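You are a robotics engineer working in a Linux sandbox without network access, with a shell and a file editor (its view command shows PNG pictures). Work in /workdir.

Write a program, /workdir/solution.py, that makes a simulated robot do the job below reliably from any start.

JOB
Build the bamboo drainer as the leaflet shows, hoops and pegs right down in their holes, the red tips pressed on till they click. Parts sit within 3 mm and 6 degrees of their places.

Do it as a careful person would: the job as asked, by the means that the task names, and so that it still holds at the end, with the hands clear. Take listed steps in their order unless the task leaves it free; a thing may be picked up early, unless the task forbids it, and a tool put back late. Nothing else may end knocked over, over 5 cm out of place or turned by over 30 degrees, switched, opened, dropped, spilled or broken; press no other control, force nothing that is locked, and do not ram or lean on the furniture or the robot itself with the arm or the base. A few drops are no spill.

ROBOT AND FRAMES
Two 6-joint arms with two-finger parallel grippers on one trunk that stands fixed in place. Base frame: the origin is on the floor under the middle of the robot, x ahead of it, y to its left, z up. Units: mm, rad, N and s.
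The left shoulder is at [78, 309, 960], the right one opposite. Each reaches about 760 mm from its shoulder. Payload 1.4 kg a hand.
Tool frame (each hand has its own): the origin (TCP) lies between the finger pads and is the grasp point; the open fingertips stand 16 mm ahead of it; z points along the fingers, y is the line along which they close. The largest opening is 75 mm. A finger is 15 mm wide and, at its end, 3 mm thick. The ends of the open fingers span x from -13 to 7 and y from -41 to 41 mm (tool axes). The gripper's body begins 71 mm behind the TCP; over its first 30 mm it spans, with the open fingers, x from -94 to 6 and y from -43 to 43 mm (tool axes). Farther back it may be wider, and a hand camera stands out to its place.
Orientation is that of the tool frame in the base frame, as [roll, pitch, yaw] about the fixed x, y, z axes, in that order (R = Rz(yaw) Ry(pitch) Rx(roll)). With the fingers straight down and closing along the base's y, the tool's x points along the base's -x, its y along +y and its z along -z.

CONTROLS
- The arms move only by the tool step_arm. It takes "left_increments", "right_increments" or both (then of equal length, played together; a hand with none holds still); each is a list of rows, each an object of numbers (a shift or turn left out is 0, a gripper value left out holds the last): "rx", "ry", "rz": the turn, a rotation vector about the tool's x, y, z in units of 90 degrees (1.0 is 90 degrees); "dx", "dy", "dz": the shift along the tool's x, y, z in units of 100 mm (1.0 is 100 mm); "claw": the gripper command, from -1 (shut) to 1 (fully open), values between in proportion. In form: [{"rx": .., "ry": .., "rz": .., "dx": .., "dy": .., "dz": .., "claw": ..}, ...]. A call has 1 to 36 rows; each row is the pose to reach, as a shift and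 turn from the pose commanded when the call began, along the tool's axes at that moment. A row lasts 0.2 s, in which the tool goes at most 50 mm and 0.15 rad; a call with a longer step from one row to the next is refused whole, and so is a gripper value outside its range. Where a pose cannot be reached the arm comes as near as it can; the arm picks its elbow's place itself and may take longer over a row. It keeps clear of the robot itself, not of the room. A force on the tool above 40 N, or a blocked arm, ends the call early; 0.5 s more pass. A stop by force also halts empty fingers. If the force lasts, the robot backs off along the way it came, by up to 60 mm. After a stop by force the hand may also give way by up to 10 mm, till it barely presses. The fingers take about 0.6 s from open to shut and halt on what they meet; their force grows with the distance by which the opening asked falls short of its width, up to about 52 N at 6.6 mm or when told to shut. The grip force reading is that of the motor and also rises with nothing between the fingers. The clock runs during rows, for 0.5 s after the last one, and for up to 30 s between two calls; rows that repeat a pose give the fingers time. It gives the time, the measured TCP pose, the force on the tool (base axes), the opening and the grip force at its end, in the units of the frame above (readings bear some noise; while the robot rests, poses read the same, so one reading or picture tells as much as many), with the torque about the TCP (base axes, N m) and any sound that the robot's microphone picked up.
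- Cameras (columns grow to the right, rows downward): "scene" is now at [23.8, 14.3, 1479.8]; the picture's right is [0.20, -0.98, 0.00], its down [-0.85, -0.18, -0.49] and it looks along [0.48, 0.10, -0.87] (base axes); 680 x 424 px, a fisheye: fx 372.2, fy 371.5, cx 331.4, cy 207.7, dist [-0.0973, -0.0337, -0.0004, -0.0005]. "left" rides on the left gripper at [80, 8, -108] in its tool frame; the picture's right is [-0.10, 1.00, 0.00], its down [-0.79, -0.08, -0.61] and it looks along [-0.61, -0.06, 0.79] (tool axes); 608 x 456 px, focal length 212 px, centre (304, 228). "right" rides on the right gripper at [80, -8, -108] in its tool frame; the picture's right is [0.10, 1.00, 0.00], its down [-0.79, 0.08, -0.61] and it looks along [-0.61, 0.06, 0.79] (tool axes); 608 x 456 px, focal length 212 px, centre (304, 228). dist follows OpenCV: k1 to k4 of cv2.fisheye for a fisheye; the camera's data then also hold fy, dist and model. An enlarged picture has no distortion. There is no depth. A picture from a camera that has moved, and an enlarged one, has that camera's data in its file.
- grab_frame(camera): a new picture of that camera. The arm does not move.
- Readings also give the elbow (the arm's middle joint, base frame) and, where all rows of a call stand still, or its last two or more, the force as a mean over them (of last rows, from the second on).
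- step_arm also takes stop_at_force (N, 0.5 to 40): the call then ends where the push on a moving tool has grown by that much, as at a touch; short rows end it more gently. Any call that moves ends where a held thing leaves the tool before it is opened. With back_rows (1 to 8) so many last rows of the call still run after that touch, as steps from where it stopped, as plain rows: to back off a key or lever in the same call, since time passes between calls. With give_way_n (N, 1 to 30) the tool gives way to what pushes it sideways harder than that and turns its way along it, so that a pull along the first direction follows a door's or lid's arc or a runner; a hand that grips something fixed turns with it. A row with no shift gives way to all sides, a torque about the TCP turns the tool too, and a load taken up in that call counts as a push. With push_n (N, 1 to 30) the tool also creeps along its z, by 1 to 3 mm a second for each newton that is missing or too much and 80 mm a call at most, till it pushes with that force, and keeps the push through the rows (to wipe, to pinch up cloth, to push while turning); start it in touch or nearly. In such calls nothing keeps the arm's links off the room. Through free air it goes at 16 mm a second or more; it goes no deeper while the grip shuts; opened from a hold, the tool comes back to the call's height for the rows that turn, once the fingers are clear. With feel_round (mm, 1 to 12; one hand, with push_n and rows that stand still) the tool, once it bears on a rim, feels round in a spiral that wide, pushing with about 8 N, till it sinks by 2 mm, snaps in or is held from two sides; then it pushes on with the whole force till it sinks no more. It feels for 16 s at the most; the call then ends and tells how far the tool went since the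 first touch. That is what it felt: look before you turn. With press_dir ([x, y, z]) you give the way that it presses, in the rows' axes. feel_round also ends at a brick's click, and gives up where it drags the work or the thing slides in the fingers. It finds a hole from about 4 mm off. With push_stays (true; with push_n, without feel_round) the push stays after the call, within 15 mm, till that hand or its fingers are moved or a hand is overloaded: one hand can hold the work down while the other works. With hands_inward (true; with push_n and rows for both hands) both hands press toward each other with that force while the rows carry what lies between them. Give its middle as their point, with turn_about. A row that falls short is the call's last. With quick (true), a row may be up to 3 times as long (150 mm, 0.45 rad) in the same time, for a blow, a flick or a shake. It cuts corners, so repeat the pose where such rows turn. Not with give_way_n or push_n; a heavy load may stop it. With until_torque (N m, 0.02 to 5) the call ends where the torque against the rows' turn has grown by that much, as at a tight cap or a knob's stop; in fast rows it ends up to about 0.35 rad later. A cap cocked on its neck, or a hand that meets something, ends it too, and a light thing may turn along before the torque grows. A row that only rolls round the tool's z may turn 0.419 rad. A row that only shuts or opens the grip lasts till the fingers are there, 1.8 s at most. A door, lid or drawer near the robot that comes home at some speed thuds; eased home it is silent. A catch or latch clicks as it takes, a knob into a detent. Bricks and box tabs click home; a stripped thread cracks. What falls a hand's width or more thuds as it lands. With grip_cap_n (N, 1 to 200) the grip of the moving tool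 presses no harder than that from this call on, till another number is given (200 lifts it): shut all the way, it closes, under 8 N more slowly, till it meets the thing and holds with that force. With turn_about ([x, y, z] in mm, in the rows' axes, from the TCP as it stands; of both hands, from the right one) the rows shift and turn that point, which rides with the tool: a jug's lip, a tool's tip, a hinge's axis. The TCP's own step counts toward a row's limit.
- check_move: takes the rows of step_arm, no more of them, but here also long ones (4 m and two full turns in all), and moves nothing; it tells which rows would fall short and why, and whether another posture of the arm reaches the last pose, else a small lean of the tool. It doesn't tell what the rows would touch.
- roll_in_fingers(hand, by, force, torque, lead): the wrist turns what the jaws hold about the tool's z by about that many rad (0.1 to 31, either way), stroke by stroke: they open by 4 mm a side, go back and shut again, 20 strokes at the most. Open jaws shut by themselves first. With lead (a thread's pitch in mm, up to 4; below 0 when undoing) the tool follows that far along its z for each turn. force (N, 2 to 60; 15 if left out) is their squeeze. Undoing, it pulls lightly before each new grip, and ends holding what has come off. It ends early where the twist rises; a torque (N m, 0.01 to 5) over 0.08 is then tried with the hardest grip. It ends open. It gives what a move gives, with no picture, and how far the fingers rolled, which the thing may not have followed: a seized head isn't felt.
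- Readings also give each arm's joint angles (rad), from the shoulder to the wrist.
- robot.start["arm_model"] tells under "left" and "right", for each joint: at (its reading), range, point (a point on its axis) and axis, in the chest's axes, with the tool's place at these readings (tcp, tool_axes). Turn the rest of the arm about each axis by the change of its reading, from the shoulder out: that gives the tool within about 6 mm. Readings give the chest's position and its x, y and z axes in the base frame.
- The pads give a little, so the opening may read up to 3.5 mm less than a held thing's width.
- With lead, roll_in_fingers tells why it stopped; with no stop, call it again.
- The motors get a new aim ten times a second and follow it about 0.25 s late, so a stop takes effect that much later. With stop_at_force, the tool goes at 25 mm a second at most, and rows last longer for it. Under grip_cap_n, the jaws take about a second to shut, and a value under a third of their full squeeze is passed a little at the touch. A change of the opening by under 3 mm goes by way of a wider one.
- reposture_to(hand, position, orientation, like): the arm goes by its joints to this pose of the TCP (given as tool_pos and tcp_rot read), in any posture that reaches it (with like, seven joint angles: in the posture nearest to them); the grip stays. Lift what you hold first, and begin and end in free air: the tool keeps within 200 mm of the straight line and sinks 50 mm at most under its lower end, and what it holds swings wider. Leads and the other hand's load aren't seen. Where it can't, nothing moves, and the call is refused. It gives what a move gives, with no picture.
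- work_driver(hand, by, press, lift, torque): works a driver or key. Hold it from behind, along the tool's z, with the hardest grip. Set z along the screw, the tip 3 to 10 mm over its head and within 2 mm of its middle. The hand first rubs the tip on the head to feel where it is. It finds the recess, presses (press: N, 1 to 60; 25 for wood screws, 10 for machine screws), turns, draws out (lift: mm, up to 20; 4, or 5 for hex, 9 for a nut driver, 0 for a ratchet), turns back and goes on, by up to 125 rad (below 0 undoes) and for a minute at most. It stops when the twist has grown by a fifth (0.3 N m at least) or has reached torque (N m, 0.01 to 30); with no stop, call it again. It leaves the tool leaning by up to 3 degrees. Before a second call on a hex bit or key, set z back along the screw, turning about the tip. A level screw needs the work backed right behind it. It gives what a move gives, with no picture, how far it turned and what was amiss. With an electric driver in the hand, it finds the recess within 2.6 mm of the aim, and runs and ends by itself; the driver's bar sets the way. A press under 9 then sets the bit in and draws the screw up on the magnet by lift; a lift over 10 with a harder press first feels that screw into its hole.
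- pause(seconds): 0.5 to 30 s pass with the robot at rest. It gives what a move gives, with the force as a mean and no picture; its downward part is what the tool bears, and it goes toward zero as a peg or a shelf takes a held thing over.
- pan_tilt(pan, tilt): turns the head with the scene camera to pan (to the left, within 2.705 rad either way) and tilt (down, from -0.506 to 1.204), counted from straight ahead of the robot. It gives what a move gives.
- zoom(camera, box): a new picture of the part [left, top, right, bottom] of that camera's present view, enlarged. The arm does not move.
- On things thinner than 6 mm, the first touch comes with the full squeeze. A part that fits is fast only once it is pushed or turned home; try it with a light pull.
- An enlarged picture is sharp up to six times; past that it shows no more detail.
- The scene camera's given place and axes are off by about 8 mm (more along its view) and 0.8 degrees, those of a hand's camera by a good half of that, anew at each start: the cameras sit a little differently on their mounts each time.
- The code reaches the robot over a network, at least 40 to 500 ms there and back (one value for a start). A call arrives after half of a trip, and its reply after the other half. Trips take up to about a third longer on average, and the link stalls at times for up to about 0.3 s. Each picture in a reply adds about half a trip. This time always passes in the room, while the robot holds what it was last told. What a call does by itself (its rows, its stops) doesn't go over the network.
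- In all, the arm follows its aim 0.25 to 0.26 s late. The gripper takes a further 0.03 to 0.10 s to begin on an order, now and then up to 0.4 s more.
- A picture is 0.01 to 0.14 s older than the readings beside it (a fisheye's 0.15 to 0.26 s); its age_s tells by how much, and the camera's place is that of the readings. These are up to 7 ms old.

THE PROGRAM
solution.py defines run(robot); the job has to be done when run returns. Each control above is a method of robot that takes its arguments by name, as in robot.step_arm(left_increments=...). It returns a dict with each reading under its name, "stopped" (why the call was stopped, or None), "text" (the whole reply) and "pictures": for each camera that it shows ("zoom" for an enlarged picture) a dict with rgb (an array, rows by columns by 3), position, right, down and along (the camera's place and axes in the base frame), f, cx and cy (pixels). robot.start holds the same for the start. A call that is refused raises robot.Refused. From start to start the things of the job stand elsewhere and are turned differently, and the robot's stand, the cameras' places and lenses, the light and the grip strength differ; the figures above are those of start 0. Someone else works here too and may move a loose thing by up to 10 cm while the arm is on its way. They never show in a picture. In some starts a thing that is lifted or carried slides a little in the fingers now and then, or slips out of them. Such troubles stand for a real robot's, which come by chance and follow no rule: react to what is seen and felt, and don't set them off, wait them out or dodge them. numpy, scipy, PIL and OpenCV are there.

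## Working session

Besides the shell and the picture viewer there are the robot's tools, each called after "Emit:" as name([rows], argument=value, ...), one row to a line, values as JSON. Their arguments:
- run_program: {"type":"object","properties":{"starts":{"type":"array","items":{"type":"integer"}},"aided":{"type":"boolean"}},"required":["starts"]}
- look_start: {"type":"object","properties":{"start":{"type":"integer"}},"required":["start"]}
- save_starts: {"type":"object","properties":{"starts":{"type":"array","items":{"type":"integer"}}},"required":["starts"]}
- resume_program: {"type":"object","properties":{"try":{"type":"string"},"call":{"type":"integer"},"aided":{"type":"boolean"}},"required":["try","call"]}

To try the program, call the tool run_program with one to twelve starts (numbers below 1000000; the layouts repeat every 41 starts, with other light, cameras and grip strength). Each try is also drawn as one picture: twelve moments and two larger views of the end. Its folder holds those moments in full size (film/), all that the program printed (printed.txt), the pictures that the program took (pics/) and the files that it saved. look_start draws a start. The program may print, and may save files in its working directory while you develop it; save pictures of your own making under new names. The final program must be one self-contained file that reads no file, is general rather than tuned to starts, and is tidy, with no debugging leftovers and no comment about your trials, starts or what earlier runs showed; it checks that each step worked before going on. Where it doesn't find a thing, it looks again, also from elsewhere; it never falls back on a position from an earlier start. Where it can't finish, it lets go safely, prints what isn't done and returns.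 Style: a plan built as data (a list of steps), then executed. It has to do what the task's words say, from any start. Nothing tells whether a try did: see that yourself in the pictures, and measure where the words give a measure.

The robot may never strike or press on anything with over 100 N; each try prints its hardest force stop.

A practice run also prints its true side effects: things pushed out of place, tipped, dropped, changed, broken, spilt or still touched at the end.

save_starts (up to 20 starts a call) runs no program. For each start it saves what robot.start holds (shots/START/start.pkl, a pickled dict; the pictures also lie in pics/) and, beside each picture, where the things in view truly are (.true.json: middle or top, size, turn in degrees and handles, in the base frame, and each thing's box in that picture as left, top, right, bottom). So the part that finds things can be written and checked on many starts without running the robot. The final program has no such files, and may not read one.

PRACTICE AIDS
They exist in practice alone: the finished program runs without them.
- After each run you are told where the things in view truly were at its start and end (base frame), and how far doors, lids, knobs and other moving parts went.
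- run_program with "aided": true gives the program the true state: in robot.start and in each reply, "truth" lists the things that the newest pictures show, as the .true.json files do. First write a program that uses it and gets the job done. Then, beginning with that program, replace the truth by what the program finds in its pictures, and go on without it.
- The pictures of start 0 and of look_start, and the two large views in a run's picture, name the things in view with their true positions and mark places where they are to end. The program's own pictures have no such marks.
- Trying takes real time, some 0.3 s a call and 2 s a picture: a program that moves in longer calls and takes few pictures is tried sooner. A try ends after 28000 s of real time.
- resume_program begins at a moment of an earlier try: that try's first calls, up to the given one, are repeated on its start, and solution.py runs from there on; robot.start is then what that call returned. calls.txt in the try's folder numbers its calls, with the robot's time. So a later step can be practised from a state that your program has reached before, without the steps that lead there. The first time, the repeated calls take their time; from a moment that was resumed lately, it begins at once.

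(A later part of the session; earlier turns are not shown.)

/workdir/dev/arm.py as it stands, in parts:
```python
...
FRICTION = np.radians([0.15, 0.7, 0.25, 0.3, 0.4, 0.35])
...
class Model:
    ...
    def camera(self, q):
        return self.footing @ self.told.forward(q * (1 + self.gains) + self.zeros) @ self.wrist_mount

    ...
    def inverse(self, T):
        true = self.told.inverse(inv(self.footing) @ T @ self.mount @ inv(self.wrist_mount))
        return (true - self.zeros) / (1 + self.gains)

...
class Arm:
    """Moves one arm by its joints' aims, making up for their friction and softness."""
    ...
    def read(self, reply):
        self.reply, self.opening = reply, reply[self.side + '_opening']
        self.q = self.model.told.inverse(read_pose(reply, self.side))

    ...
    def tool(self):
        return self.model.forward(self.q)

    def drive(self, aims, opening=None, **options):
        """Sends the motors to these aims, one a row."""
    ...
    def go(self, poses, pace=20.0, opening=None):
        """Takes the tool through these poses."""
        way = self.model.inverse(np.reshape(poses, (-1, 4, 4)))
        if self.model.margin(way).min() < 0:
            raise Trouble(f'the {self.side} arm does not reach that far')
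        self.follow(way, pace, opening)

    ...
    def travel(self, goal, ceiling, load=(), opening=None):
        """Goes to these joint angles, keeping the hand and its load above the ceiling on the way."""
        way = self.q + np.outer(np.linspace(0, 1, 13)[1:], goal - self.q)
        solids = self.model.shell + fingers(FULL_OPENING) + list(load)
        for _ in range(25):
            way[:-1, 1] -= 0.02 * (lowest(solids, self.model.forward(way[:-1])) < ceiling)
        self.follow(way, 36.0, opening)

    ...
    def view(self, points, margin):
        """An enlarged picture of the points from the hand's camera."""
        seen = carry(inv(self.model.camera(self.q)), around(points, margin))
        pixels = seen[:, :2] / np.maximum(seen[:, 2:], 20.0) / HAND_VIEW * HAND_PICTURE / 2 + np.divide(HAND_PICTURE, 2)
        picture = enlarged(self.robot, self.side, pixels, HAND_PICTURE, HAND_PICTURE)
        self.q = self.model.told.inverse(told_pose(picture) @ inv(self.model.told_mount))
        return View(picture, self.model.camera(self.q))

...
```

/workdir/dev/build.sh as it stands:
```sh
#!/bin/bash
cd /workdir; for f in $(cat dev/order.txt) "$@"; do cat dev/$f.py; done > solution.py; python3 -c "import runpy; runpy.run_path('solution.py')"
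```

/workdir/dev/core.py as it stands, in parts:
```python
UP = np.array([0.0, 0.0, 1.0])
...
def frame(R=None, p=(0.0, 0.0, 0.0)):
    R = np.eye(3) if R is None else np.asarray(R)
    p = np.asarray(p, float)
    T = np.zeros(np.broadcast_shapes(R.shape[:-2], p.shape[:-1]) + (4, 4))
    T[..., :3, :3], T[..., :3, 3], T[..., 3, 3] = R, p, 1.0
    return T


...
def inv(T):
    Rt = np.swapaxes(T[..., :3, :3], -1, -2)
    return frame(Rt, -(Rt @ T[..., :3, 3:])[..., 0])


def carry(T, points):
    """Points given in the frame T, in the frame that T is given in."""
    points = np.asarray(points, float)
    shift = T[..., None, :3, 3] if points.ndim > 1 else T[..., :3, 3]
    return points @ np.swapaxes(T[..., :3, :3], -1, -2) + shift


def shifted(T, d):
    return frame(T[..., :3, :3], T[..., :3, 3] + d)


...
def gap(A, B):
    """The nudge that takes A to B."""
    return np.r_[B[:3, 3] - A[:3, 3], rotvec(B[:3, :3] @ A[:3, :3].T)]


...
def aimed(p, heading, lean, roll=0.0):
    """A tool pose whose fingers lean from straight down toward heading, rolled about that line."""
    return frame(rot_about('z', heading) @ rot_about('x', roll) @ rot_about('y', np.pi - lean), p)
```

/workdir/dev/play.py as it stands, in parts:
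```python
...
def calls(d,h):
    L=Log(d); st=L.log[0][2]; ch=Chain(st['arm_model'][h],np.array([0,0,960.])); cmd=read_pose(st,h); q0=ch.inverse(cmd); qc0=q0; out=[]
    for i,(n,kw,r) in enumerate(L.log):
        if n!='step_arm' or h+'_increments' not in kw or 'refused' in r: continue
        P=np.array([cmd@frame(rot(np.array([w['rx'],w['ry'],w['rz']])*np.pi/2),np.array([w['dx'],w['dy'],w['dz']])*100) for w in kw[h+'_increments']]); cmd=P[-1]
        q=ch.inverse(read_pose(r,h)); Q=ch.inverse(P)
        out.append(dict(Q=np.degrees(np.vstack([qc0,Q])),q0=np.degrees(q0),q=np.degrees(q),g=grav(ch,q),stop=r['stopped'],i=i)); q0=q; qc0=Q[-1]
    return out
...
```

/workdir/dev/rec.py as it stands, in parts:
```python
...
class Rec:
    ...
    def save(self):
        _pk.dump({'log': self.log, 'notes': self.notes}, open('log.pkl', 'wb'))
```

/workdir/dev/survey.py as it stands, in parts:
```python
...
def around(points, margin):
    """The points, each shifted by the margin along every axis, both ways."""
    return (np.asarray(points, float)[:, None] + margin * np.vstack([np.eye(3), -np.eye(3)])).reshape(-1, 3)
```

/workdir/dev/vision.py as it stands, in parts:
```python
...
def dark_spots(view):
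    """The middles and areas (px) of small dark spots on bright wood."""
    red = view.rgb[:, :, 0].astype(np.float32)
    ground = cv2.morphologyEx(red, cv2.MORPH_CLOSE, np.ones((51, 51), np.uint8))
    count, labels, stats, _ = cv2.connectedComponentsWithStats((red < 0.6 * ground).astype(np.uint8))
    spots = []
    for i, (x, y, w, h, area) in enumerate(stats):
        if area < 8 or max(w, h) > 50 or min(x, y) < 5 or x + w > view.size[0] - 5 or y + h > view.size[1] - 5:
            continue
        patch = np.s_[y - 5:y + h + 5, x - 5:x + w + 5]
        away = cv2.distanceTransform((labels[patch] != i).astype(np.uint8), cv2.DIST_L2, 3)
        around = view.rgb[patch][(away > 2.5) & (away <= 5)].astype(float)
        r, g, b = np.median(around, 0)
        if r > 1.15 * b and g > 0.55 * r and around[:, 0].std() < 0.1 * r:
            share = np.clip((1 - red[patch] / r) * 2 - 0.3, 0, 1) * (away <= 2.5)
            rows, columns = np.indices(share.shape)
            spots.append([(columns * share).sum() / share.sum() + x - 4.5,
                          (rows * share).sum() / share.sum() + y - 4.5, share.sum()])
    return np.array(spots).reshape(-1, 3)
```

```bash
cd /workdir && cat > dev/t2.py <<'E'
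from play import *
C=calls('runs/012_start0','left')
n=len(C)
for c in C[n-46:n-22]: print(len(c['Q'])-1,'dc',c['Q'][-1]-c['Q'][0],'dq',c['q']-c['q0'],'E',c['Q'][-1]-c['q'])
E
python3 dev/t2.py | sed 's/  */ /g'
```

```text
2 dc [ 0.04 -1.44 -4.14 4.74 0.84 0.78] dq [ 0.02 -0.07 -3.62 3.93 0.23 0.21] E [-0.01 -0.72 -0.46 0.35 0.42 0.36]
3 dc [-0.06 1.57 2.54 -2.59 -0.87 -0.83] dq [-0.1 0.1 1.32 -1.43 -0.15 -0.19] E [ 0.02 0.75 0.76 -0.82 -0.3 -0.28]
7 dc [ -2.15 -6.92 -6.14 38.08 3.86 -10.16] dq [-1.72 -5.91 -3.49 35.81 2.96 -9.97] E [-0.41 -0.25 -1.88 1.45 0.6 -0.47]
2 dc [-0.46 -0.13 6.01 -6.08 0.11 -0.22] dq [-0.59 0.02 4.45 -4.46 0.04 -0.45] E [-0.28 -0.41 -0.32 -0.16 0.67 -0.24]
1 dc [ 0. -0. 0.79 -0.78 0.31 0.86] dq [-0.2 -0.08 0.5 -0.66 0.52 0.21] E [-0.09 -0.33 -0.03 -0.28 0.46 0.4 ]
1 dc [-0. -0. 0.42 -0.23 0.13 -0.84] dq [ 0.04 0.07 0.62 -0.39 0.02 -0.26] E [-0.13 -0.4 -0.22 -0.12 0.57 -0.18]
4 dc [-0.01 0.99 1.79 -1.82 0. -0.01] dq [ 0.01 0.06 1.43 -1.48 0.03 -0.1 ] E [-0.14 0.52 0.14 -0.45 0.54 -0.09]
2 dc [ 0.59 -1.11 -4.37 4.45 -1.3 1.08] dq [ 0.38 -0.06 -3.83 3.42 -0.51 0.88] E [ 0.07 -0.53 -0.41 0.58 -0.26 0.12]
3 dc [-0.4 -0.16 2.84 -2.49 0.12 -1.2 ] dq [-0.3 -0.01 2.07 -1.39 0.08 -0.66] E [-0.03 -0.68 0.37 -0.52 -0.22 -0.43]
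1 dc [-0. -0.22 0.34 -0.25 1.38 0.87] dq [ 0.24 -0.01 0.68 -0.63 0.73 0.22] E [-0.27 -0.88 0.02 -0.14 0.43 0.22]
1 dc [-0. 0. -1.14 1.21 -1.25 0.07] dq [-0.1 -0.05 -0.39 0.45 -0.53 0.01] E [-0.17 -0.84 -0.73 0.63 -0.29 0.28]
1 dc [ 0. 0. -0. -0.67 1.05 0. ] dq [-0.03 -0.03 -0.44 -0.12 0.51 0.12] E [-0.14 -0.81 -0.29 0.09 0.25 0.15]
1 dc [-0. -0. 0.8 0.82 -1. -0.83] dq [-0.03 -0.06 0.05 0.39 -0.46 -0.6 ] E [-0.1 -0.74 0.47 0.51 -0.3 -0.07]
1 dc [ 0. -0. 0.44 -0.85 1.12 1.14] dq [ 0.05 -0.01 0.52 -0.19 0.44 0.83] E [-0.15 -0.74 0.39 -0.14 0.38 0.24]
1 dc [ 0. -0. 0. -0.23 -1.01 -1.04] dq [-0.17 -0.07 -0.01 -0.06 -0.18 -0.52] E [ 0.01 -0.66 0.4 -0.31 -0.45 -0.28]
1 dc [-0. -0.12 0.15 -0.37 1.07 0.78] dq [-0.02 0.06 -0.02 0.04 0.36 0.08] E [ 0.03 -0.84 0.58 -0.72 0.26 0.41]
1 dc [ 0.72 -0. -0.6 -0.19 -1.59 0.19] dq [ 0.37 0.02 0.01 -0.4 -0.87 0.38] E [ 0.38 -0.86 -0.04 -0.52 -0.46 0.23]
1 dc [-0. 0. -0. 0.8 0.95 -0.89] dq [ 0.26 -0.07 -0.06 0.17 0.16 -0.46] E [ 0.12 -0.79 0.03 0.12 0.34 -0.19]
1 dc [-0. -0. 0. 0.12 -1.26 1.08] dq [-0.16 -0.04 0.11 -0.15 -0.07 0.56] E [ 0.28 -0.76 -0.08 0.39 -0.85 0.33]
1 dc [-0. -0. 0. 0.29 -0.27 -0.93] dq [ 0.12 0.05 -0.12 0.2 -0.5 -0.49] E [ 0.16 -0.8 0.04 0.48 -0.62 -0.11]
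1 dc [-0. 0. -0. 0.08 0.99 1. ] dq [-0.05 -0.07 0.12 0.3 0.27 0.52] E [ 0.21 -0.74 -0.08 0.26 0.11 0.37]
4 dc [-0.08 0.73 2.3 -2.42 0. -0.16] dq [ 0.04 0.05 1.93 -1.79 -0.17 0.03] E [ 0.09 -0.06 0.29 -0.37 0.28 0.18]
2 dc [-0.24 -1. -4.33 4.01 0.16 -0.8 ] dq [ 0.03 -0.2 -3.58 3.39 0.09 -0.33] E [-0.18 -0.86 -0.47 0.25 0.35 -0.29]
3 dc [-0.08 -0.15 2.61 -2.89 0.07 0.77] dq [-0.18 -0.45 1.93 -1.76 0.1 0.23] E [-0.08 -0.56 0.21 -0.89 0.33 0.25]
```

```bash
cd /workdir && python3 - <<'E'
s=open('dev/arm.py').read()
s=s.replace("""        seen = carry(inv(self.model.camera(self.q)), around(points, margin))
""","""        seen = around(carry(inv(self.model.camera(self.q)), points), margin)
""")
open('dev/arm.py','w').write(s)
s=open('dev/vision.py').read()
s=s.replace("""        if r > 1.15 * b and g > 0.55 * r and around[:, 0].std() < 0.1 * r:
""","""        if r > 1.15 * b and g > 0.55 * r and around[:, 0].std() < 0.1 * r and red[patch].min() < 0.7 * r:
""").replace("around = view.rgb","wood = view.rgb").replace("np.median(around, 0)","np.median(wood, 0)").replace("around[:, 0].std()","wood[:, 0].std()")
open('dev/vision.py','w').write(s)
E
cat > dev/exp_rep.py <<'E'
def run(robot):
    robot=Rec(robot)
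    try:
        a=Arm(robot,'left'); m=a.model
        for p,hd,ln in (([560,60,960],-.45,.75),([440,100,960],-.3,.3)):
            T=aimed(p,hd,ln); a.travel(m.inverse(shifted(T,30*UP)),900); a.go(T); pt=frame(None,carry(inv(T),T[:3,3]-100*UP))
            def rep(name,f,n=10):
                X=[];Q=[]
                for k in range(n): f(); X.append(gap(T@pt,a.tool@pt)[:3]); Q.append(a.q)
                print(name,'mean',np.mean(X[1:],0).round(1),'sd',np.std(X[1:],0).round(2),'qsd',np.degrees(np.std(Q[1:],0)).round(2))
            q0=a.aim.copy(); d=m.inverse(shifted(T,10*UP))-m.inverse(T)
            rep('zero',lambda:a.drive([q0]))
            rep('tiny',lambda:a.drive([q0+np.random.normal(size=6)*1e-5]))
            up=d+np.sign(d)*2*FRICTION*(np.abs(d)>1e-3)
            rep('updown2',lambda:a.drive([q0+up*t for t in (1,1,1,.5,0)]))
            rep('updown8',lambda:a.drive([q0+up*t for t in (1,1,1,*np.linspace(.8,0,8))]))
            rep('updown8+hold',lambda:a.drive([q0+up*t for t in (1,1,1,*np.linspace(.8,0,8),0,0,0)]))
            q1=a.q.copy(); q1[1]+=FRICTION[1]; e=np.radians([0,-2.6,0,0,0,0])
            rep('shoulder',lambda:a.drive([q1+e*t for t in (1,1,1,.6,.3,0)]))
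            def dith():
                a.drive([q0+up*t for t in (1,1)]+[m.inverse(T)+FRICTION*2.2*(-1)**(k//2)*(1-k/14) for k in range(14)]+[m.inverse(T)])
            rep('dither',dith)
    finally: robot.save()
E
dev/build.sh rec exp_rep
```

```text
(no output)
```

Emit:
run_program(starts=[0])

```text
start 0: the program ran to its end; ended at 313 s after 144 calls; force stops 0; side effects: none; picture: runs/013_start0/film.png
truly, at the start (base frame, mm): drainer base middle [499.0, -68.0, 758.0], turned 95.0 degrees; tall plate hoop middle [504.0, 266.0, 801.0], turned -85.0 degrees; tall plate hoop middle [511.0, 178.0, 801.0], turned -85.0 degrees; low plate hoop middle [500.0, 310.0, 783.0], turned -85.0 degrees; low plate hoop middle [507.0, 222.0, 783.0], turned -85.0 degrees; cutlery cup middle [636.0, 300.0, 805.0], turned -85.0 degrees; cup divider middle [674.0, 231.0, 815.0], turned 85.0 degrees; long cup peg middle [591.0, -359.0, 810.0], turned -99.0 degrees; long cup peg middle [581.0, -428.0, 810.0], turned -99.0 degrees; short cup peg middle [527.0, -349.0, 790.0], turned -99.0 degrees; short cup peg middle [517.0, -418.0, 790.0], turned -99.0 degrees; peg tip middle [463.0, -339.0, 770.0], turned 81.0 degrees; peg tip middle [452.0, -408.0, 770.0], turned 81.0 degrees; peg tip middle [405.0, -299.0, 770.0], turned -86.0 degrees; peg tip middle [377.0, -402.0, 770.0], turned 131.0 degrees; peg packing middle [502.0, -381.0, 750.0], turned -99.0 degrees
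truly, at the end (base frame, mm): drainer base middle [499.0, -68.0, 758.0], turned 95.0 degrees; tall plate hoop middle [504.0, 266.0, 801.0], turned -85.0 degrees; tall plate hoop middle [511.0, 178.0, 801.0], turned -85.0 degrees; low plate hoop middle [500.0, 310.0, 783.0], turned -85.0 degrees; low plate hoop middle [507.0, 222.0, 783.0], turned -85.0 degrees; cutlery cup middle [636.0, 300.0, 805.0], turned -85.0 degrees; cup divider middle [674.0, 231.0, 815.0], turned 85.0 degrees; long cup peg middle [591.0, -359.0, 810.0], turned -99.0 degrees; long cup peg middle [581.0, -428.0, 810.0], turned -99.0 degrees; short cup peg middle [527.0, -349.0, 790.0], turned -99.0 degrees; short cup peg middle [517.0, -418.0, 790.0], turned -99.0 degrees; peg tip middle [463.0, -339.0, 770.0], turned 81.0 degrees; peg tip middle [452.0, -408.0, 770.0], turned 81.0 degrees; peg tip middle [405.0, -299.0, 770.0], turned -86.0 degrees; peg tip middle [377.0, -402.0, 770.0], turned 131.0 degrees; hoop packing middle [565.0, 249.0, 750.0], turned -85.0 degrees
zero mean [-1.5 -0.3 -1.4] sd [0.11 0.13 0.15] qsd [0.01 0.04 0.08 0.08 0.01 0.01]
tiny mean [-1.8 -0.1 -1.7] sd [0.05 0.05 0.05] qsd [0.01 0.01 0.02 0.01 0.01 0.01]
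updown2 mean [ 1.3 -0.7  3.9] sd [0.83 0.56 1.77] qsd [0.06 0.15 0.26 0.15 0.04 0.03]
updown8 mean [ 1.8 -0.9  7.8] sd [0.71 0.55 1.37] qsd [0.06 0.05 0.21 0.17 0.06 0.03]
updown8+hold mean [ 1.3 -1.   7.5] sd [0.88 0.45 1.42] qsd [0.04 0.06 0.29 0.2  0.05 0.13]
shoulder mean [ 0.3 -1.2  7.8] sd [0.74 0.59 1.54] qsd [0.05 0.25 0.27 0.24 0.07 0.04]
dither mean [-0.5  0.4 -0.7] sd [0.9  0.57 2.2 ] qsd [0.06 0.24 0.37 0.2  0.1  0.07]
zero mean [-2.   0.2  1.9] sd [0.09 0.07 0.05] qsd [0.01 0.01 0.01 0.01 0.   0.01]
tiny mean [-2.3  0.1  2.1] sd [0.07 0.05 0.07] qsd [0.01 0.01 0.02 0.01 0.   0.01]
updown2 mean [-0.6  0.4  4.2] sd [0.7  0.51 0.8 ] qsd [0.07 0.11 0.29 0.23 0.08 0.05]
updown8 mean [-0.5  0.6  4.9] sd [0.54 0.44 1.36] qsd [0.04 0.13 0.46 0.35 0.06 0.05]
updown8+hold mean [-1.1  0.6  4.6] sd [0.5  0.34 0.9 ] qsd [0.05 0.12 0.23 0.25 0.04 0.03]
shoulder mean [-1.9  1.1  5.3] sd [0.71 0.57 1.05] qsd [0.07 0.18 0.18 0.16 0.06 0.05]
dither mean [-0.5  0.3 -1.1] sd [0.88 0.68 1.41] qsd [0.08 0.13 0.19 0.16 0.12 0.12]
```

```bash
cd /workdir; ls; ls dev; cat dev/build.sh; cat dev/order.txt; wc -l dev/*.py
```

```text
dev
pics
runs
shots
solution.py
start0
arm.py
build.sh
cal1.py
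cal2.py
cal3.py
cal4.py
calib.py
core.py
dry.py
exp_cal.py
exp_close.py
exp_grip.py
exp_micro.py
exp_rep.py
exp_survey.py
feas.py
fing.py
geo1.py
geo2.py
geo3.py
geo4.py
geo5.py
geo6.py
geo7.py
gripgrid.py
hand.py
head.py
kin0.py
lib.py
logs.py
micro.py
micro2.py
mini.py
mont.py
obs1.pkl
order.txt
parts.py
planner.py
play.py
plot.py
rec.py
solids.py
stiff.py
stiff2.py
survey.py
t1.py
t2.py
vision.py
#!/bin/bash
cd /workdir; for f in $(cat dev/order.txt) "$@"; do cat dev/$f.py; done > solution.py; python3 -c "import runpy; runpy.run_path('solution.py')"
head core solids vision parts hand planner survey arm calib
   174 dev/arm.py
    72 dev/cal1.py
    14 dev/cal2.py
    21 dev/cal3.py
    30 dev/cal4.py
    67 dev/calib.py
   133 dev/core.py
    23 dev/dry.py
    40 dev/exp_cal.py
    47 dev/exp_close.py
    30 dev/exp_grip.py
     9 dev/exp_micro.py
    23 dev/exp_rep.py
    25 dev/exp_survey.py
    30 dev/feas.py
     9 dev/fing.py
    22 dev/geo1.py
    64 dev/geo2.py
    32 dev/geo3.py
    20 dev/geo4.py
    18 dev/geo5.py
    11 dev/geo6.py
    18 dev/geo7.py
    20 dev/gripgrid.py
    22 dev/hand.py
     8 dev/head.py
    22 dev/kin0.py
     5 dev/lib.py
     8 dev/logs.py
     6 dev/micro.py
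    12 dev/micro2.py
    30 dev/mini.py
    19 dev/mont.py
    91 dev/parts.py
   118 dev/planner.py
    32 dev/play.py
     9 dev/plot.py
    30 dev/rec.py
   174 dev/solids.py
    28 dev/stiff.py
    17 dev/stiff2.py
   117 dev/survey.py
     8 dev/t1.py
     4 dev/t2.py
   145 dev/vision.py
  1857 total
```

```bash
cd /workdir/dev; cat head.py core.py solids.py vision.py
```

```text
from collections import namedtuple
from dataclasses import dataclass

import cv2
import numpy as np
from scipy.optimize import least_squares
from scipy.spatial import ConvexHull
from scipy.spatial.transform import Rotation

UP = np.array([0.0, 0.0, 1.0])


# ---------------------------------------------------------------- geometry

def unit(v):
    v = np.asarray(v, float)
    return v / np.maximum(np.linalg.norm(v, axis=-1, keepdims=True), 1e-12)


def rot(vector):
    return Rotation.from_rotvec(np.reshape(vector, (-1, 3))).as_matrix().reshape(np.shape(vector) + (3,))


def rotvec(R):
    return Rotation.from_matrix(R).as_rotvec()


def rot_about(axis, angle):
    return rot(np.multiply.outer(angle, np.eye(3)['xyz'.index(axis)]))


def frame(R=None, p=(0.0, 0.0, 0.0)):
    R = np.eye(3) if R is None else np.asarray(R)
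    p = np.asarray(p, float)
    T = np.zeros(np.broadcast_shapes(R.shape[:-2], p.shape[:-1]) + (4, 4))
    T[..., :3, :3], T[..., :3, 3], T[..., 3, 3] = R, p, 1.0
    return T


def upright(p, yaw=0.0):
    return frame(rot_about('z', yaw), p)


def inv(T):
    Rt = np.swapaxes(T[..., :3, :3], -1, -2)
    return frame(Rt, -(Rt @ T[..., :3, 3:])[..., 0])


def carry(T, points):
    """Points given in the frame T, in the frame that T is given in."""
    points = np.asarray(points, float)
    shift = T[..., None, :3, 3] if points.ndim > 1 else T[..., :3, 3]
    return points @ np.swapaxes(T[..., :3, :3], -1, -2) + shift


def shifted(T, d):
    return frame(T[..., :3, :3], T[..., :3, 3] + d)


def nudged(T, x):
    """T shifted by x[:3] and turned about its origin by x[3:], in the outer axes."""
    x = np.asarray(x, float)
    return frame(rot(x[..., 3:]) @ T[..., :3, :3], T[..., :3, 3] + x[..., :3])


def gap(A, B):
    """The nudge that takes A to B."""
    return np.r_[B[:3, 3] - A[:3, 3], rotvec(B[:3, :3] @ A[:3, :3].T)]


def yaw_of(T):
    return np.arctan2(T[1, 0], T[0, 0])


def wrap(angle, period=2 * np.pi):
    return (angle + period / 2) % period - period / 2


# ---------------------------------------------------------------- kinematics

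SHOULDER_OUT, UPPER_ARM, FOREARM, WRIST_LINK = 20.0, 264.0, (245.0, 60.0), 74.0
WRIST_TO_TCP = np.array([44.0, 0.0, 166.3])
FINGERS_DOWN = np.diag([-1.0, 1.0, -1.0])
LEAST_BEND = 0.2


class Chain:
    """One arm's kinematics.  Angles: swing, shoulder, elbow, wrist pitch, wrist yaw, roll,
    all zero with the upper arm upright and the fingers straight down."""

    def __init__(self, model, chest):
        keep = [0, 1, 3, 4, 5, 6]
        side = np.sign(model['axis'][0][2])
        self.root = np.array([*model['point'][0][:2], 0.0]) + chest
        sign = np.array([side, 1, 1, 1, -side, side])
        zero = np.array([0, 0, 1, 1, 1, 0]) * np.pi / 2
        ends = (np.array(model['range'])[keep] - zero[:, None]) * sign[:, None]
        self.low, self.high = ends.min(1), ends.max(1)
        self.low[2] = LEAST_BEND - np.arctan2(*FOREARM)

    def links(self, q):
        """The frames after each joint, and the tool's."""
        q = np.asarray(q, float)
        offsets = (self.root, (SHOULDER_OUT, 0, 0), (0, 0, UPPER_ARM), (FOREARM[0], 0, FOREARM[1]),
                   (0, 0, -WRIST_LINK), (0, 0, 0))
        signs = (1, 1, 1, 1, 1, -1)
        frames, T = [], np.eye(4)
        for i, axis in enumerate('zyyyxz'):
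            T = T @ frame(rot_about(axis, signs[i] * q[..., i]), offsets[i])
            frames.append(T)
        return frames + [T @ frame(FINGERS_DOWN, FINGERS_DOWN @ WRIST_TO_TCP)]

    def forward(self, q):
        return self.links(q)[-1]

    def inverse(self, T):
        """Joint angles for tool poses; the elbow is NaN where the arm is too short."""
        R = T[..., :3, :3]
        wrist = T[..., :3, 3] - R @ WRIST_TO_TCP - self.root
        swing = np.arctan2(wrist[..., 1], wrist[..., 0])
        M = rot_about('z', -swing) @ R @ FINGERS_DOWN
        pitch = np.arctan2(M[..., 0, 2], M[..., 2, 2])
        yaw = -np.arcsin(np.clip(M[..., 1, 2], -1, 1))
        roll = -np.arctan2(M[..., 1, 0], M[..., 1, 1])
        out = np.hypot(wrist[..., 0], wrist[..., 1]) + WRIST_LINK * np.sin(pitch) - SHOULDER_OUT
        rise = wrist[..., 2] + WRIST_LINK * np.cos(pitch)
        fore = np.hypot(*FOREARM)
        cosine = (out ** 2 + rise ** 2 - UPPER_ARM ** 2 - fore ** 2) / (2 * UPPER_ARM * fore)
        bend = np.where(np.abs(cosine) < 1, np.arccos(np.clip(cosine, -1, 1)), np.nan)
        shoulder = np.arctan2(out, rise) - np.arctan2(fore * np.sin(bend), UPPER_ARM + fore * np.cos(bend))
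        elbow = bend - np.arctan2(*FOREARM)
        return np.stack([swing, shoulder, elbow, pitch - shoulder - elbow, yaw, roll], -1)

    def margin(self, q):
        """How far the angles are from the joints' ends (rad); negative when out of reach."""
        return np.nan_to_num(np.minimum(q - self.low, self.high - q).min(-1), nan=-1.0)


def aimed(p, heading, lean, roll=0.0):
    """A tool pose whose fingers lean from straight down toward heading, rolled about that line."""
    return frame(rot_about('z', heading) @ rot_about('x', roll) @ rot_about('y', np.pi - lean), p)


# ---------------------------------------------------------------- solids

def span(low, high, start, pace):
    """The stretch of t over which start + t * pace lies between low and high."""
    pace = np.where(np.abs(pace) < 1e-9, 1e-9, pace)
    a, b = (low - start) / pace, (high - start) / pace
    return np.minimum(a, b), np.maximum(a, b)


def spaced(length, step):
    count = max(1, int(round(length / step)))
    return (np.arange(count) + 0.5) / count


class Rod:
    """A round rod or tube from a to b; rims names the ends ('a', 'b') that show an edge."""

    def __init__(self, a, b, radius, bore=0.0, rims='', radius_b=None):
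        a, b = np.asarray(a, float), np.asarray(b, float)
        z = unit(b - a)
        x = unit(np.cross([0.3, 0.9, 0.1], z))
        self.T = frame(np.array([x, np.cross(z, x), z]).T, a)
        self.length, self.bore, self.rims = np.linalg.norm(b - a), bore, rims
        self.radii = (radius, radius if radius_b is None else radius_b)
        self.middle, self.reach = (a + b) / 2, np.hypot(self.length / 2, max(self.radii))

    def distance(self, p):
        out = np.hypot(p[..., 0], p[..., 1])
        out = np.maximum(out - max(self.radii), self.bore - out if self.bore else -np.inf)
        along = np.abs(p[..., 2] - self.length / 2) - self.length / 2
        return np.hypot(np.maximum(out, 0), np.maximum(along, 0)) + np.minimum(np.maximum(out, along), 0)

    def balls(self):
        """Balls (x, y, z, radius) that stand in for it."""
        radius = max(self.radii)
        if self.bore:
            angle, z = np.meshgrid(2 * np.pi * spaced(2 * np.pi * radius, 8), np.linspace(0, self.length, 6))
            return np.stack([radius * np.cos(angle), radius * np.sin(angle), z, 0 * z + 1], -1).reshape(-1, 4)
        inset = min(0.6 * radius, self.length / 2)
        z = np.linspace(inset, self.length - inset, 1 + int(np.ceil((self.length - 2 * inset) / max(radius, 6))))
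        return np.c_[0 * z, 0 * z, z, 0 * z + radius]

    def hides(self, eye, p, skin):
        d = p - eye

        def within(radius):
            a, b = (d[:, :2] ** 2).sum(1) + 1e-12, d[:, :2] @ eye[:2]
            root = np.sqrt(np.maximum(b * b - a * (eye[:2] @ eye[:2] - radius ** 2), 0))
            return (-b - root) / a, (-b + root) / a

        first, last = span(skin, self.length - skin, eye[2], d[:, 2])
        enter, leave = within(min(self.radii) - skin)
        first, last = np.maximum(np.maximum(first, enter), 0), np.minimum(np.minimum(last, leave), 1)
        if not self.bore:
            return first < last
        enter, leave = within(self.bore + skin)
        return (first < last) & ((first < enter) | (last > leave))

    def edges(self, eye, step):
        """Points and tangents of its outline and rims as seen from the eye."""
        points, tangents = [], []
        t = spaced(self.length, step)
        radius = self.radii[0] + t * (self.radii[1] - self.radii[0])
        slope = (self.radii[1] - self.radii[0]) / self.length
        away = np.hypot(eye[0], eye[1])
        for side in (-1, 1):
            cosine = np.clip((self.radii[0] + slope * eye[2]) / max(away, 1e-6), -1, 1)
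            if abs(cosine) < 0.95 and self.length > 0.1:
                angle = np.arctan2(eye[1], eye[0]) + side * np.arccos(cosine)
                out = np.array([np.cos(angle), np.sin(angle), 0.0])
                points.append(radius[:, None] * out + np.outer(t * self.length, UP))
                tangents.append(np.tile(unit(UP + slope * out), (len(t), 1)))
        for end in self.rims:
            for r in filter(None, (self.radii[end == 'b'], self.bore)):
                angle = 2 * np.pi * spaced(max(2 * np.pi * r, 12 * step), step)
                c, s = np.cos(angle), np.sin(angle)
                points.append(np.c_[r * c, r * s, np.full_like(c, self.length * (end == 'b'))])
                tangents.append(np.c_[-s, c, 0 * c])
        return np.vstack(points + [np.zeros((0, 3))]), np.vstack(tangents + [np.zeros((0, 3))])


class Block:
    """The convex hull of some corners; lines are the pairs of points between which it shows edges."""

    def __init__(self, corners, lines=()):
        self.corners = corners = np.asarray(corners, float)
        self.T = np.eye(4)
        self.faces = np.unique(ConvexHull(corners).equations.round(6), axis=0)
        self.lines = np.asarray(lines, float)
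        self.middle = (corners.min(0) + corners.max(0)) / 2
        self.reach = np.linalg.norm(corners - self.middle, axis=1).max()

    def distance(self, p):
        return (p @ self.faces[:, :3].T + self.faces[:, 3]).max(-1)

    def balls(self):
        points = np.vstack([self.corners, self.edges(None, 8.0)[0]])
        return np.c_[points, np.zeros(len(points))]

    def hides(self, eye, p, skin):
        first, last = span(-1e7, -skin, self.faces[:, :3] @ eye + self.faces[:, 3], (p - eye) @ self.faces[:, :3].T)
        return np.maximum(first.max(1), 0) < np.minimum(last.min(1), 1)

    def edges(self, eye, step):
        points, tangents = [np.zeros((0, 3))], [np.zeros((0, 3))]
        for a, b in self.lines:
            t = spaced(np.linalg.norm(b - a), step)
            points.append(a + np.outer(t, b - a))
            tangents.append(np.tile(unit(b - a), (len(t), 1)))
        return np.vstack(points), np.vstack(tangents)


def box(xs, ys, zs, shown='top'):
    """A box; shown is 'top' for the edges of its top face, 'all' or None."""
    corners = np.array([[x, y, z] for x in xs for y in ys for z in zs], float)
    lines = [(a, b) for i, a in enumerate(corners) for b in corners[:i] if (a != b).sum() == 1
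             and (shown == 'all' or shown == 'top' and a[2] == b[2] == zs[1])]
    return Block(corners, lines)


class Body:
    """Solids that keep together, at a pose."""

    def __init__(self, solids, T):
        self.solids, self.T = solids, T

    def at(self, T):
        return Body(self.solids, T)

    def balls(self):
        found = [(self.T @ solid.T, solid.balls()) for solid in self.solids]
        return np.vstack([np.c_[carry(T, balls[:, :3]), balls[:, 3]] for T, balls in found])

    def edges(self, eye, step):
        points, tangents = [], []
        for solid in self.solids:
            T = self.T @ solid.T
            p, t = solid.edges(carry(inv(T), eye), step)
            points.append(carry(T, p))
            tangents.append(t @ T[:3, :3].T)
        return np.vstack(points), np.vstack(tangents)


def hidden(bodies, eye, points, skin=0.15):
    """Which points the bodies hide from the eye."""
    out = np.zeros(len(points), bool)
    rays = unit(points - eye)
    for body in bodies:
        for solid in body.solids:
            middle = carry(body.T, solid.middle) - eye
            near = np.flatnonzero(~out & (middle @ middle - np.maximum(rays @ middle, 0) ** 2 < solid.reach ** 2))
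            if len(near):
                back = inv(body.T @ solid.T)
                out[near] = solid.hides(carry(back, eye), carry(back, points[near]), skin)
    return out


def clearance(solids, poses, balls, enough=20.0):
    """For each pose of the solids, their least distance to the balls, up to enough."""
    points = carry(inv(poses), balls[:, :3])
    best = np.full(points.shape[:2], enough)
    for solid in solids:
        near = ((points - solid.middle) ** 2).sum(-1) < (solid.reach + enough + balls[:, 3]) ** 2
        distance = solid.distance(carry(inv(solid.T), points[near])) - balls[np.nonzero(near)[1], 3]
        best[near] = np.minimum(best[near], distance)
    return best.min(1)


def lowest(solids, poses):
    """For each pose of the solids, the height of their lowest point."""
    balls = Body(solids, np.eye(4)).balls()
    return (carry(poses, balls[:, :3])[..., 2] - balls[:, 3]).min(-1)


# ---------------------------------------------------------------- pictures

FAINT_EDGE = 0.015     # change of brightness per pixel, as a share, that counts as half an edge
EDGE_SAMPLES = 40      # how many edge points count as independent
MOST_ZOOM = 5.5


class View:
    """An enlarged picture and the pose of the camera that took it."""

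    def __init__(self, picture, T):
        self.rgb, self.T = picture['rgb'], T
        self.f, self.centre = picture['f'], np.array([picture['cx'], picture['cy']])
        self.size = np.array(self.rgb.shape[1::-1])
        r, g, b = cv2.split(cv2.GaussianBlur(self.rgb.astype(np.float32), (0, 0), 0.7))
        self.tones = np.dstack([(r + g + b) / 3, r - g, g - b])

    def project(self, points, T=None):
        c = carry(inv(self.T if T is None else T), points)
        return c[..., :2] / np.maximum(c[..., 2:], 1e-3) * self.f + self.centre

    def on_level(self, pixels, z):
        """Where the pixels' rays meet the level z."""
        rays = np.c_[(pixels - self.centre) / self.f, np.ones(len(pixels))] @ self.T[:3, :3].T
        return self.T[:3, 3] + rays * (z - self.T[2, 3]) / np.minimum(rays[:, 2:], -1e-6)

    def inside(self, pixels, border=0):
        return ((pixels > border) & (pixels < self.size - border)).all(-1)

    def outline(self, body, others=(), apart=7.0):
        """The body's edge points that show in the picture: points, pixels and picture normals."""
        eye = self.T[:3, 3]
        points, tangents = body.edges(eye, apart * np.linalg.norm(body.T[:3, 3] - eye) / self.f)
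        pixels = self.project(points)
        keep = self.inside(pixels, 5) & (np.abs((unit(points - eye) * tangents).sum(1)) < 0.985)
        keep[keep] = ~hidden([body, *others], eye, points[keep])
        points, pixels = points[keep], pixels[keep]
        along = unit(self.project(points + 0.05 * tangents[keep]) - pixels)
        return points, pixels, along[:, ::-1] * [1, -1]

    def crossings(self, pixels, normals, reach):
        """The edges that cross each normal within reach: offsets (px) and weights, n by k."""
        offsets = np.arange(-reach - 3, reach + 4, dtype=np.float32)
        line = pixels[:, None] + offsets[:, None] * normals[:, None] - 0.5
        tones = 0.0
        for aside in (-3.0, -1.5, 0.0, 1.5, 3.0):
            spot = (line + aside * normals[:, None, ::-1] * [1, -1]).astype(np.float32)
            tones = tones + cv2.remap(self.tones, spot, None, cv2.INTER_LINEAR, borderMode=cv2.BORDER_REPLICATE) / 5
        slope = np.linalg.norm(tones[:, 2:] - tones[:, :-2], axis=2) / 2
        before, here, after = slope[:, :-2], slope[:, 1:-1], slope[:, 2:]
        peak = (here > before) & (here >= after)
        weight = peak * here ** 2 / (here ** 2 + (FAINT_EDGE * (tones[:, 2:-2, 0] + 12.0)) ** 2)
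        place = offsets[2:-2] + 0.5 * (after - before) / np.maximum(2 * here - before - after, 1e-9) * peak
        best = np.argsort(-weight, axis=1)[:, :2 + reach // 4]
        return np.take_along_axis(place, best, 1), np.take_along_axis(weight, best, 1)

    def leverage(self, points, normals, pivot):
        """How far each edge point moves along its normal (px) for a nudge about the pivot."""
        c = carry(inv(self.T), points)
        pull = np.c_[normals, -(normals * c[:, :2]).sum(1) / c[:, 2]] * self.f / c[:, 2:] @ self.T[:3, :3].T
        return np.c_[pull, np.cross(points - pivot, pull)]


def told_pose(picture):
    u, _, v = np.linalg.svd(np.array([picture['right'], picture['down'], picture['along']]).T)
    return frame(u @ v, picture['position'])


def enlarged(robot, camera, pixels, whole, shape):
    """A picture of the part of the camera's view that holds the pixels; shape is its size at no zoom."""
    whole, shape = np.array(whole, float), np.array(shape, float)
    low, high = np.clip(pixels.min(0), 0, whole), np.clip(pixels.max(0), 0, whole)
    size = shape * np.clip(((high - low) / shape).max(), 1 / MOST_ZOOM, (whole / shape).min())
    corner = np.clip((low + high - size) / 2, 0, whole - size)
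    return robot.zoom(camera=camera, box=[int(round(v)) for v in (*corner, *(corner + size))])['pictures']['zoom']


def doubt(shift, turn):
    """The likely nudges of a pose, as columns: so many mm along and degrees about its axes."""
    return np.diag(np.r_[np.broadcast_to(shift, 3), np.radians(np.broadcast_to(turn, 3))])


def joined(*doubts):
    u, s, _ = np.linalg.svd(np.hstack(doubts))
    return u * s


Fit = namedtuple('Fit', 'T support count spread')


def align(view, body, others, likely, pivot=(0, 0, 0), tries=150):
    """The pose near the body's at which its edges lie best on those in the picture.

    likely: the likely nudges about the pivot, both in the body's frame; others may hide it.  Gives the
    pose, the share of edge points that lie on an edge, their number, and the nudges that are still likely."""
    axes = np.kron(np.eye(2), body.T[:3, :3])
    centre = frame(None, carry(body.T, pivot))
    state, chance = np.zeros(6), np.random.default_rng(0)

    def posed():
        return nudged(centre, axes @ likely @ state) @ inv(centre) @ body.T

    for scale, count in ((1.0, tries), (0.25, tries // 5), (0.0, 0), (0.0, 0)):
        points, pixels, normals = view.outline(body.at(posed()), others)
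        if len(points) < 8:
            return Fit(body.T, 0.0, len(points), likely)
        J = view.leverage(points, normals, carry(posed(), pivot)) @ axes @ likely
        typical = np.percentile(np.linalg.norm(J, axis=1), 80) * scale
        offsets, weights = view.crossings(pixels, normals, int(np.clip(3 * typical + 4, 4, 70)))
        steps = np.vstack([np.zeros(6), chance.normal(size=(count, 6)) * scale * 1.2])
        worth = min(1.0, EDGE_SAMPLES / len(J))
        for width in np.geomspace(max(typical / 3, 1.5), 1.2, 8):
            merit = weights * np.exp(-0.5 * ((offsets - (steps @ J.T)[..., None]) / width) ** 2)
            targets, merit = offsets[np.arange(len(J)), merit.argmax(2)], merit.max(2)
            rating = worth * merit.sum(1) - 0.25 * ((state + steps) ** 2).sum(1)
            firmness = 2 * worth * merit / width ** 2
            H = (firmness[:, None] * J.T) @ J + np.eye(6)
            steps = np.linalg.solve(H, ((firmness * targets) @ J - state)[..., None])[..., 0]
            best = np.argsort(-rating)[:max(1, int(len(steps) * 0.7))]
            steps = steps[best]
        state = state + steps[0]
    return Fit(posed(), merit[best[0]].mean(), len(J), likely @ np.linalg.cholesky(np.linalg.inv(H[best[0]])))


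def dark_spots(view):
    """The middles and areas (px) of small dark spots on bright wood."""
    red = view.rgb[:, :, 0].astype(np.float32)
    ground = cv2.morphologyEx(red, cv2.MORPH_CLOSE, np.ones((51, 51), np.uint8))
    count, labels, stats, _ = cv2.connectedComponentsWithStats((red < 0.6 * ground).astype(np.uint8))
    spots = []
    for i, (x, y, w, h, area) in enumerate(stats):
        if area < 8 or max(w, h) > 50 or min(x, y) < 5 or x + w > view.size[0] - 5 or y + h > view.size[1] - 5:
            continue
        patch = np.s_[y - 5:y + h + 5, x - 5:x + w + 5]
        away = cv2.distanceTransform((labels[patch] != i).astype(np.uint8), cv2.DIST_L2, 3)
        wood = view.rgb[patch][(away > 2.5) & (away <= 5)].astype(float)
        r, g, b = np.median(wood, 0)
        if r > 1.15 * b and g > 0.55 * r and wood[:, 0].std() < 0.1 * r and red[patch].min() < 0.7 * r:
            share = np.clip((1 - red[patch] / r) * 2 - 0.3, 0, 1) * (away <= 2.5)
            rows, columns = np.indices(share.shape)
            spots.append([(columns * share).sum() / share.sum() + x - 4.5,
                          (rows * share).sum() / share.sum() + y - 4.5, share.sum()])
    return np.array(spots).reshape(-1, 3)
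```

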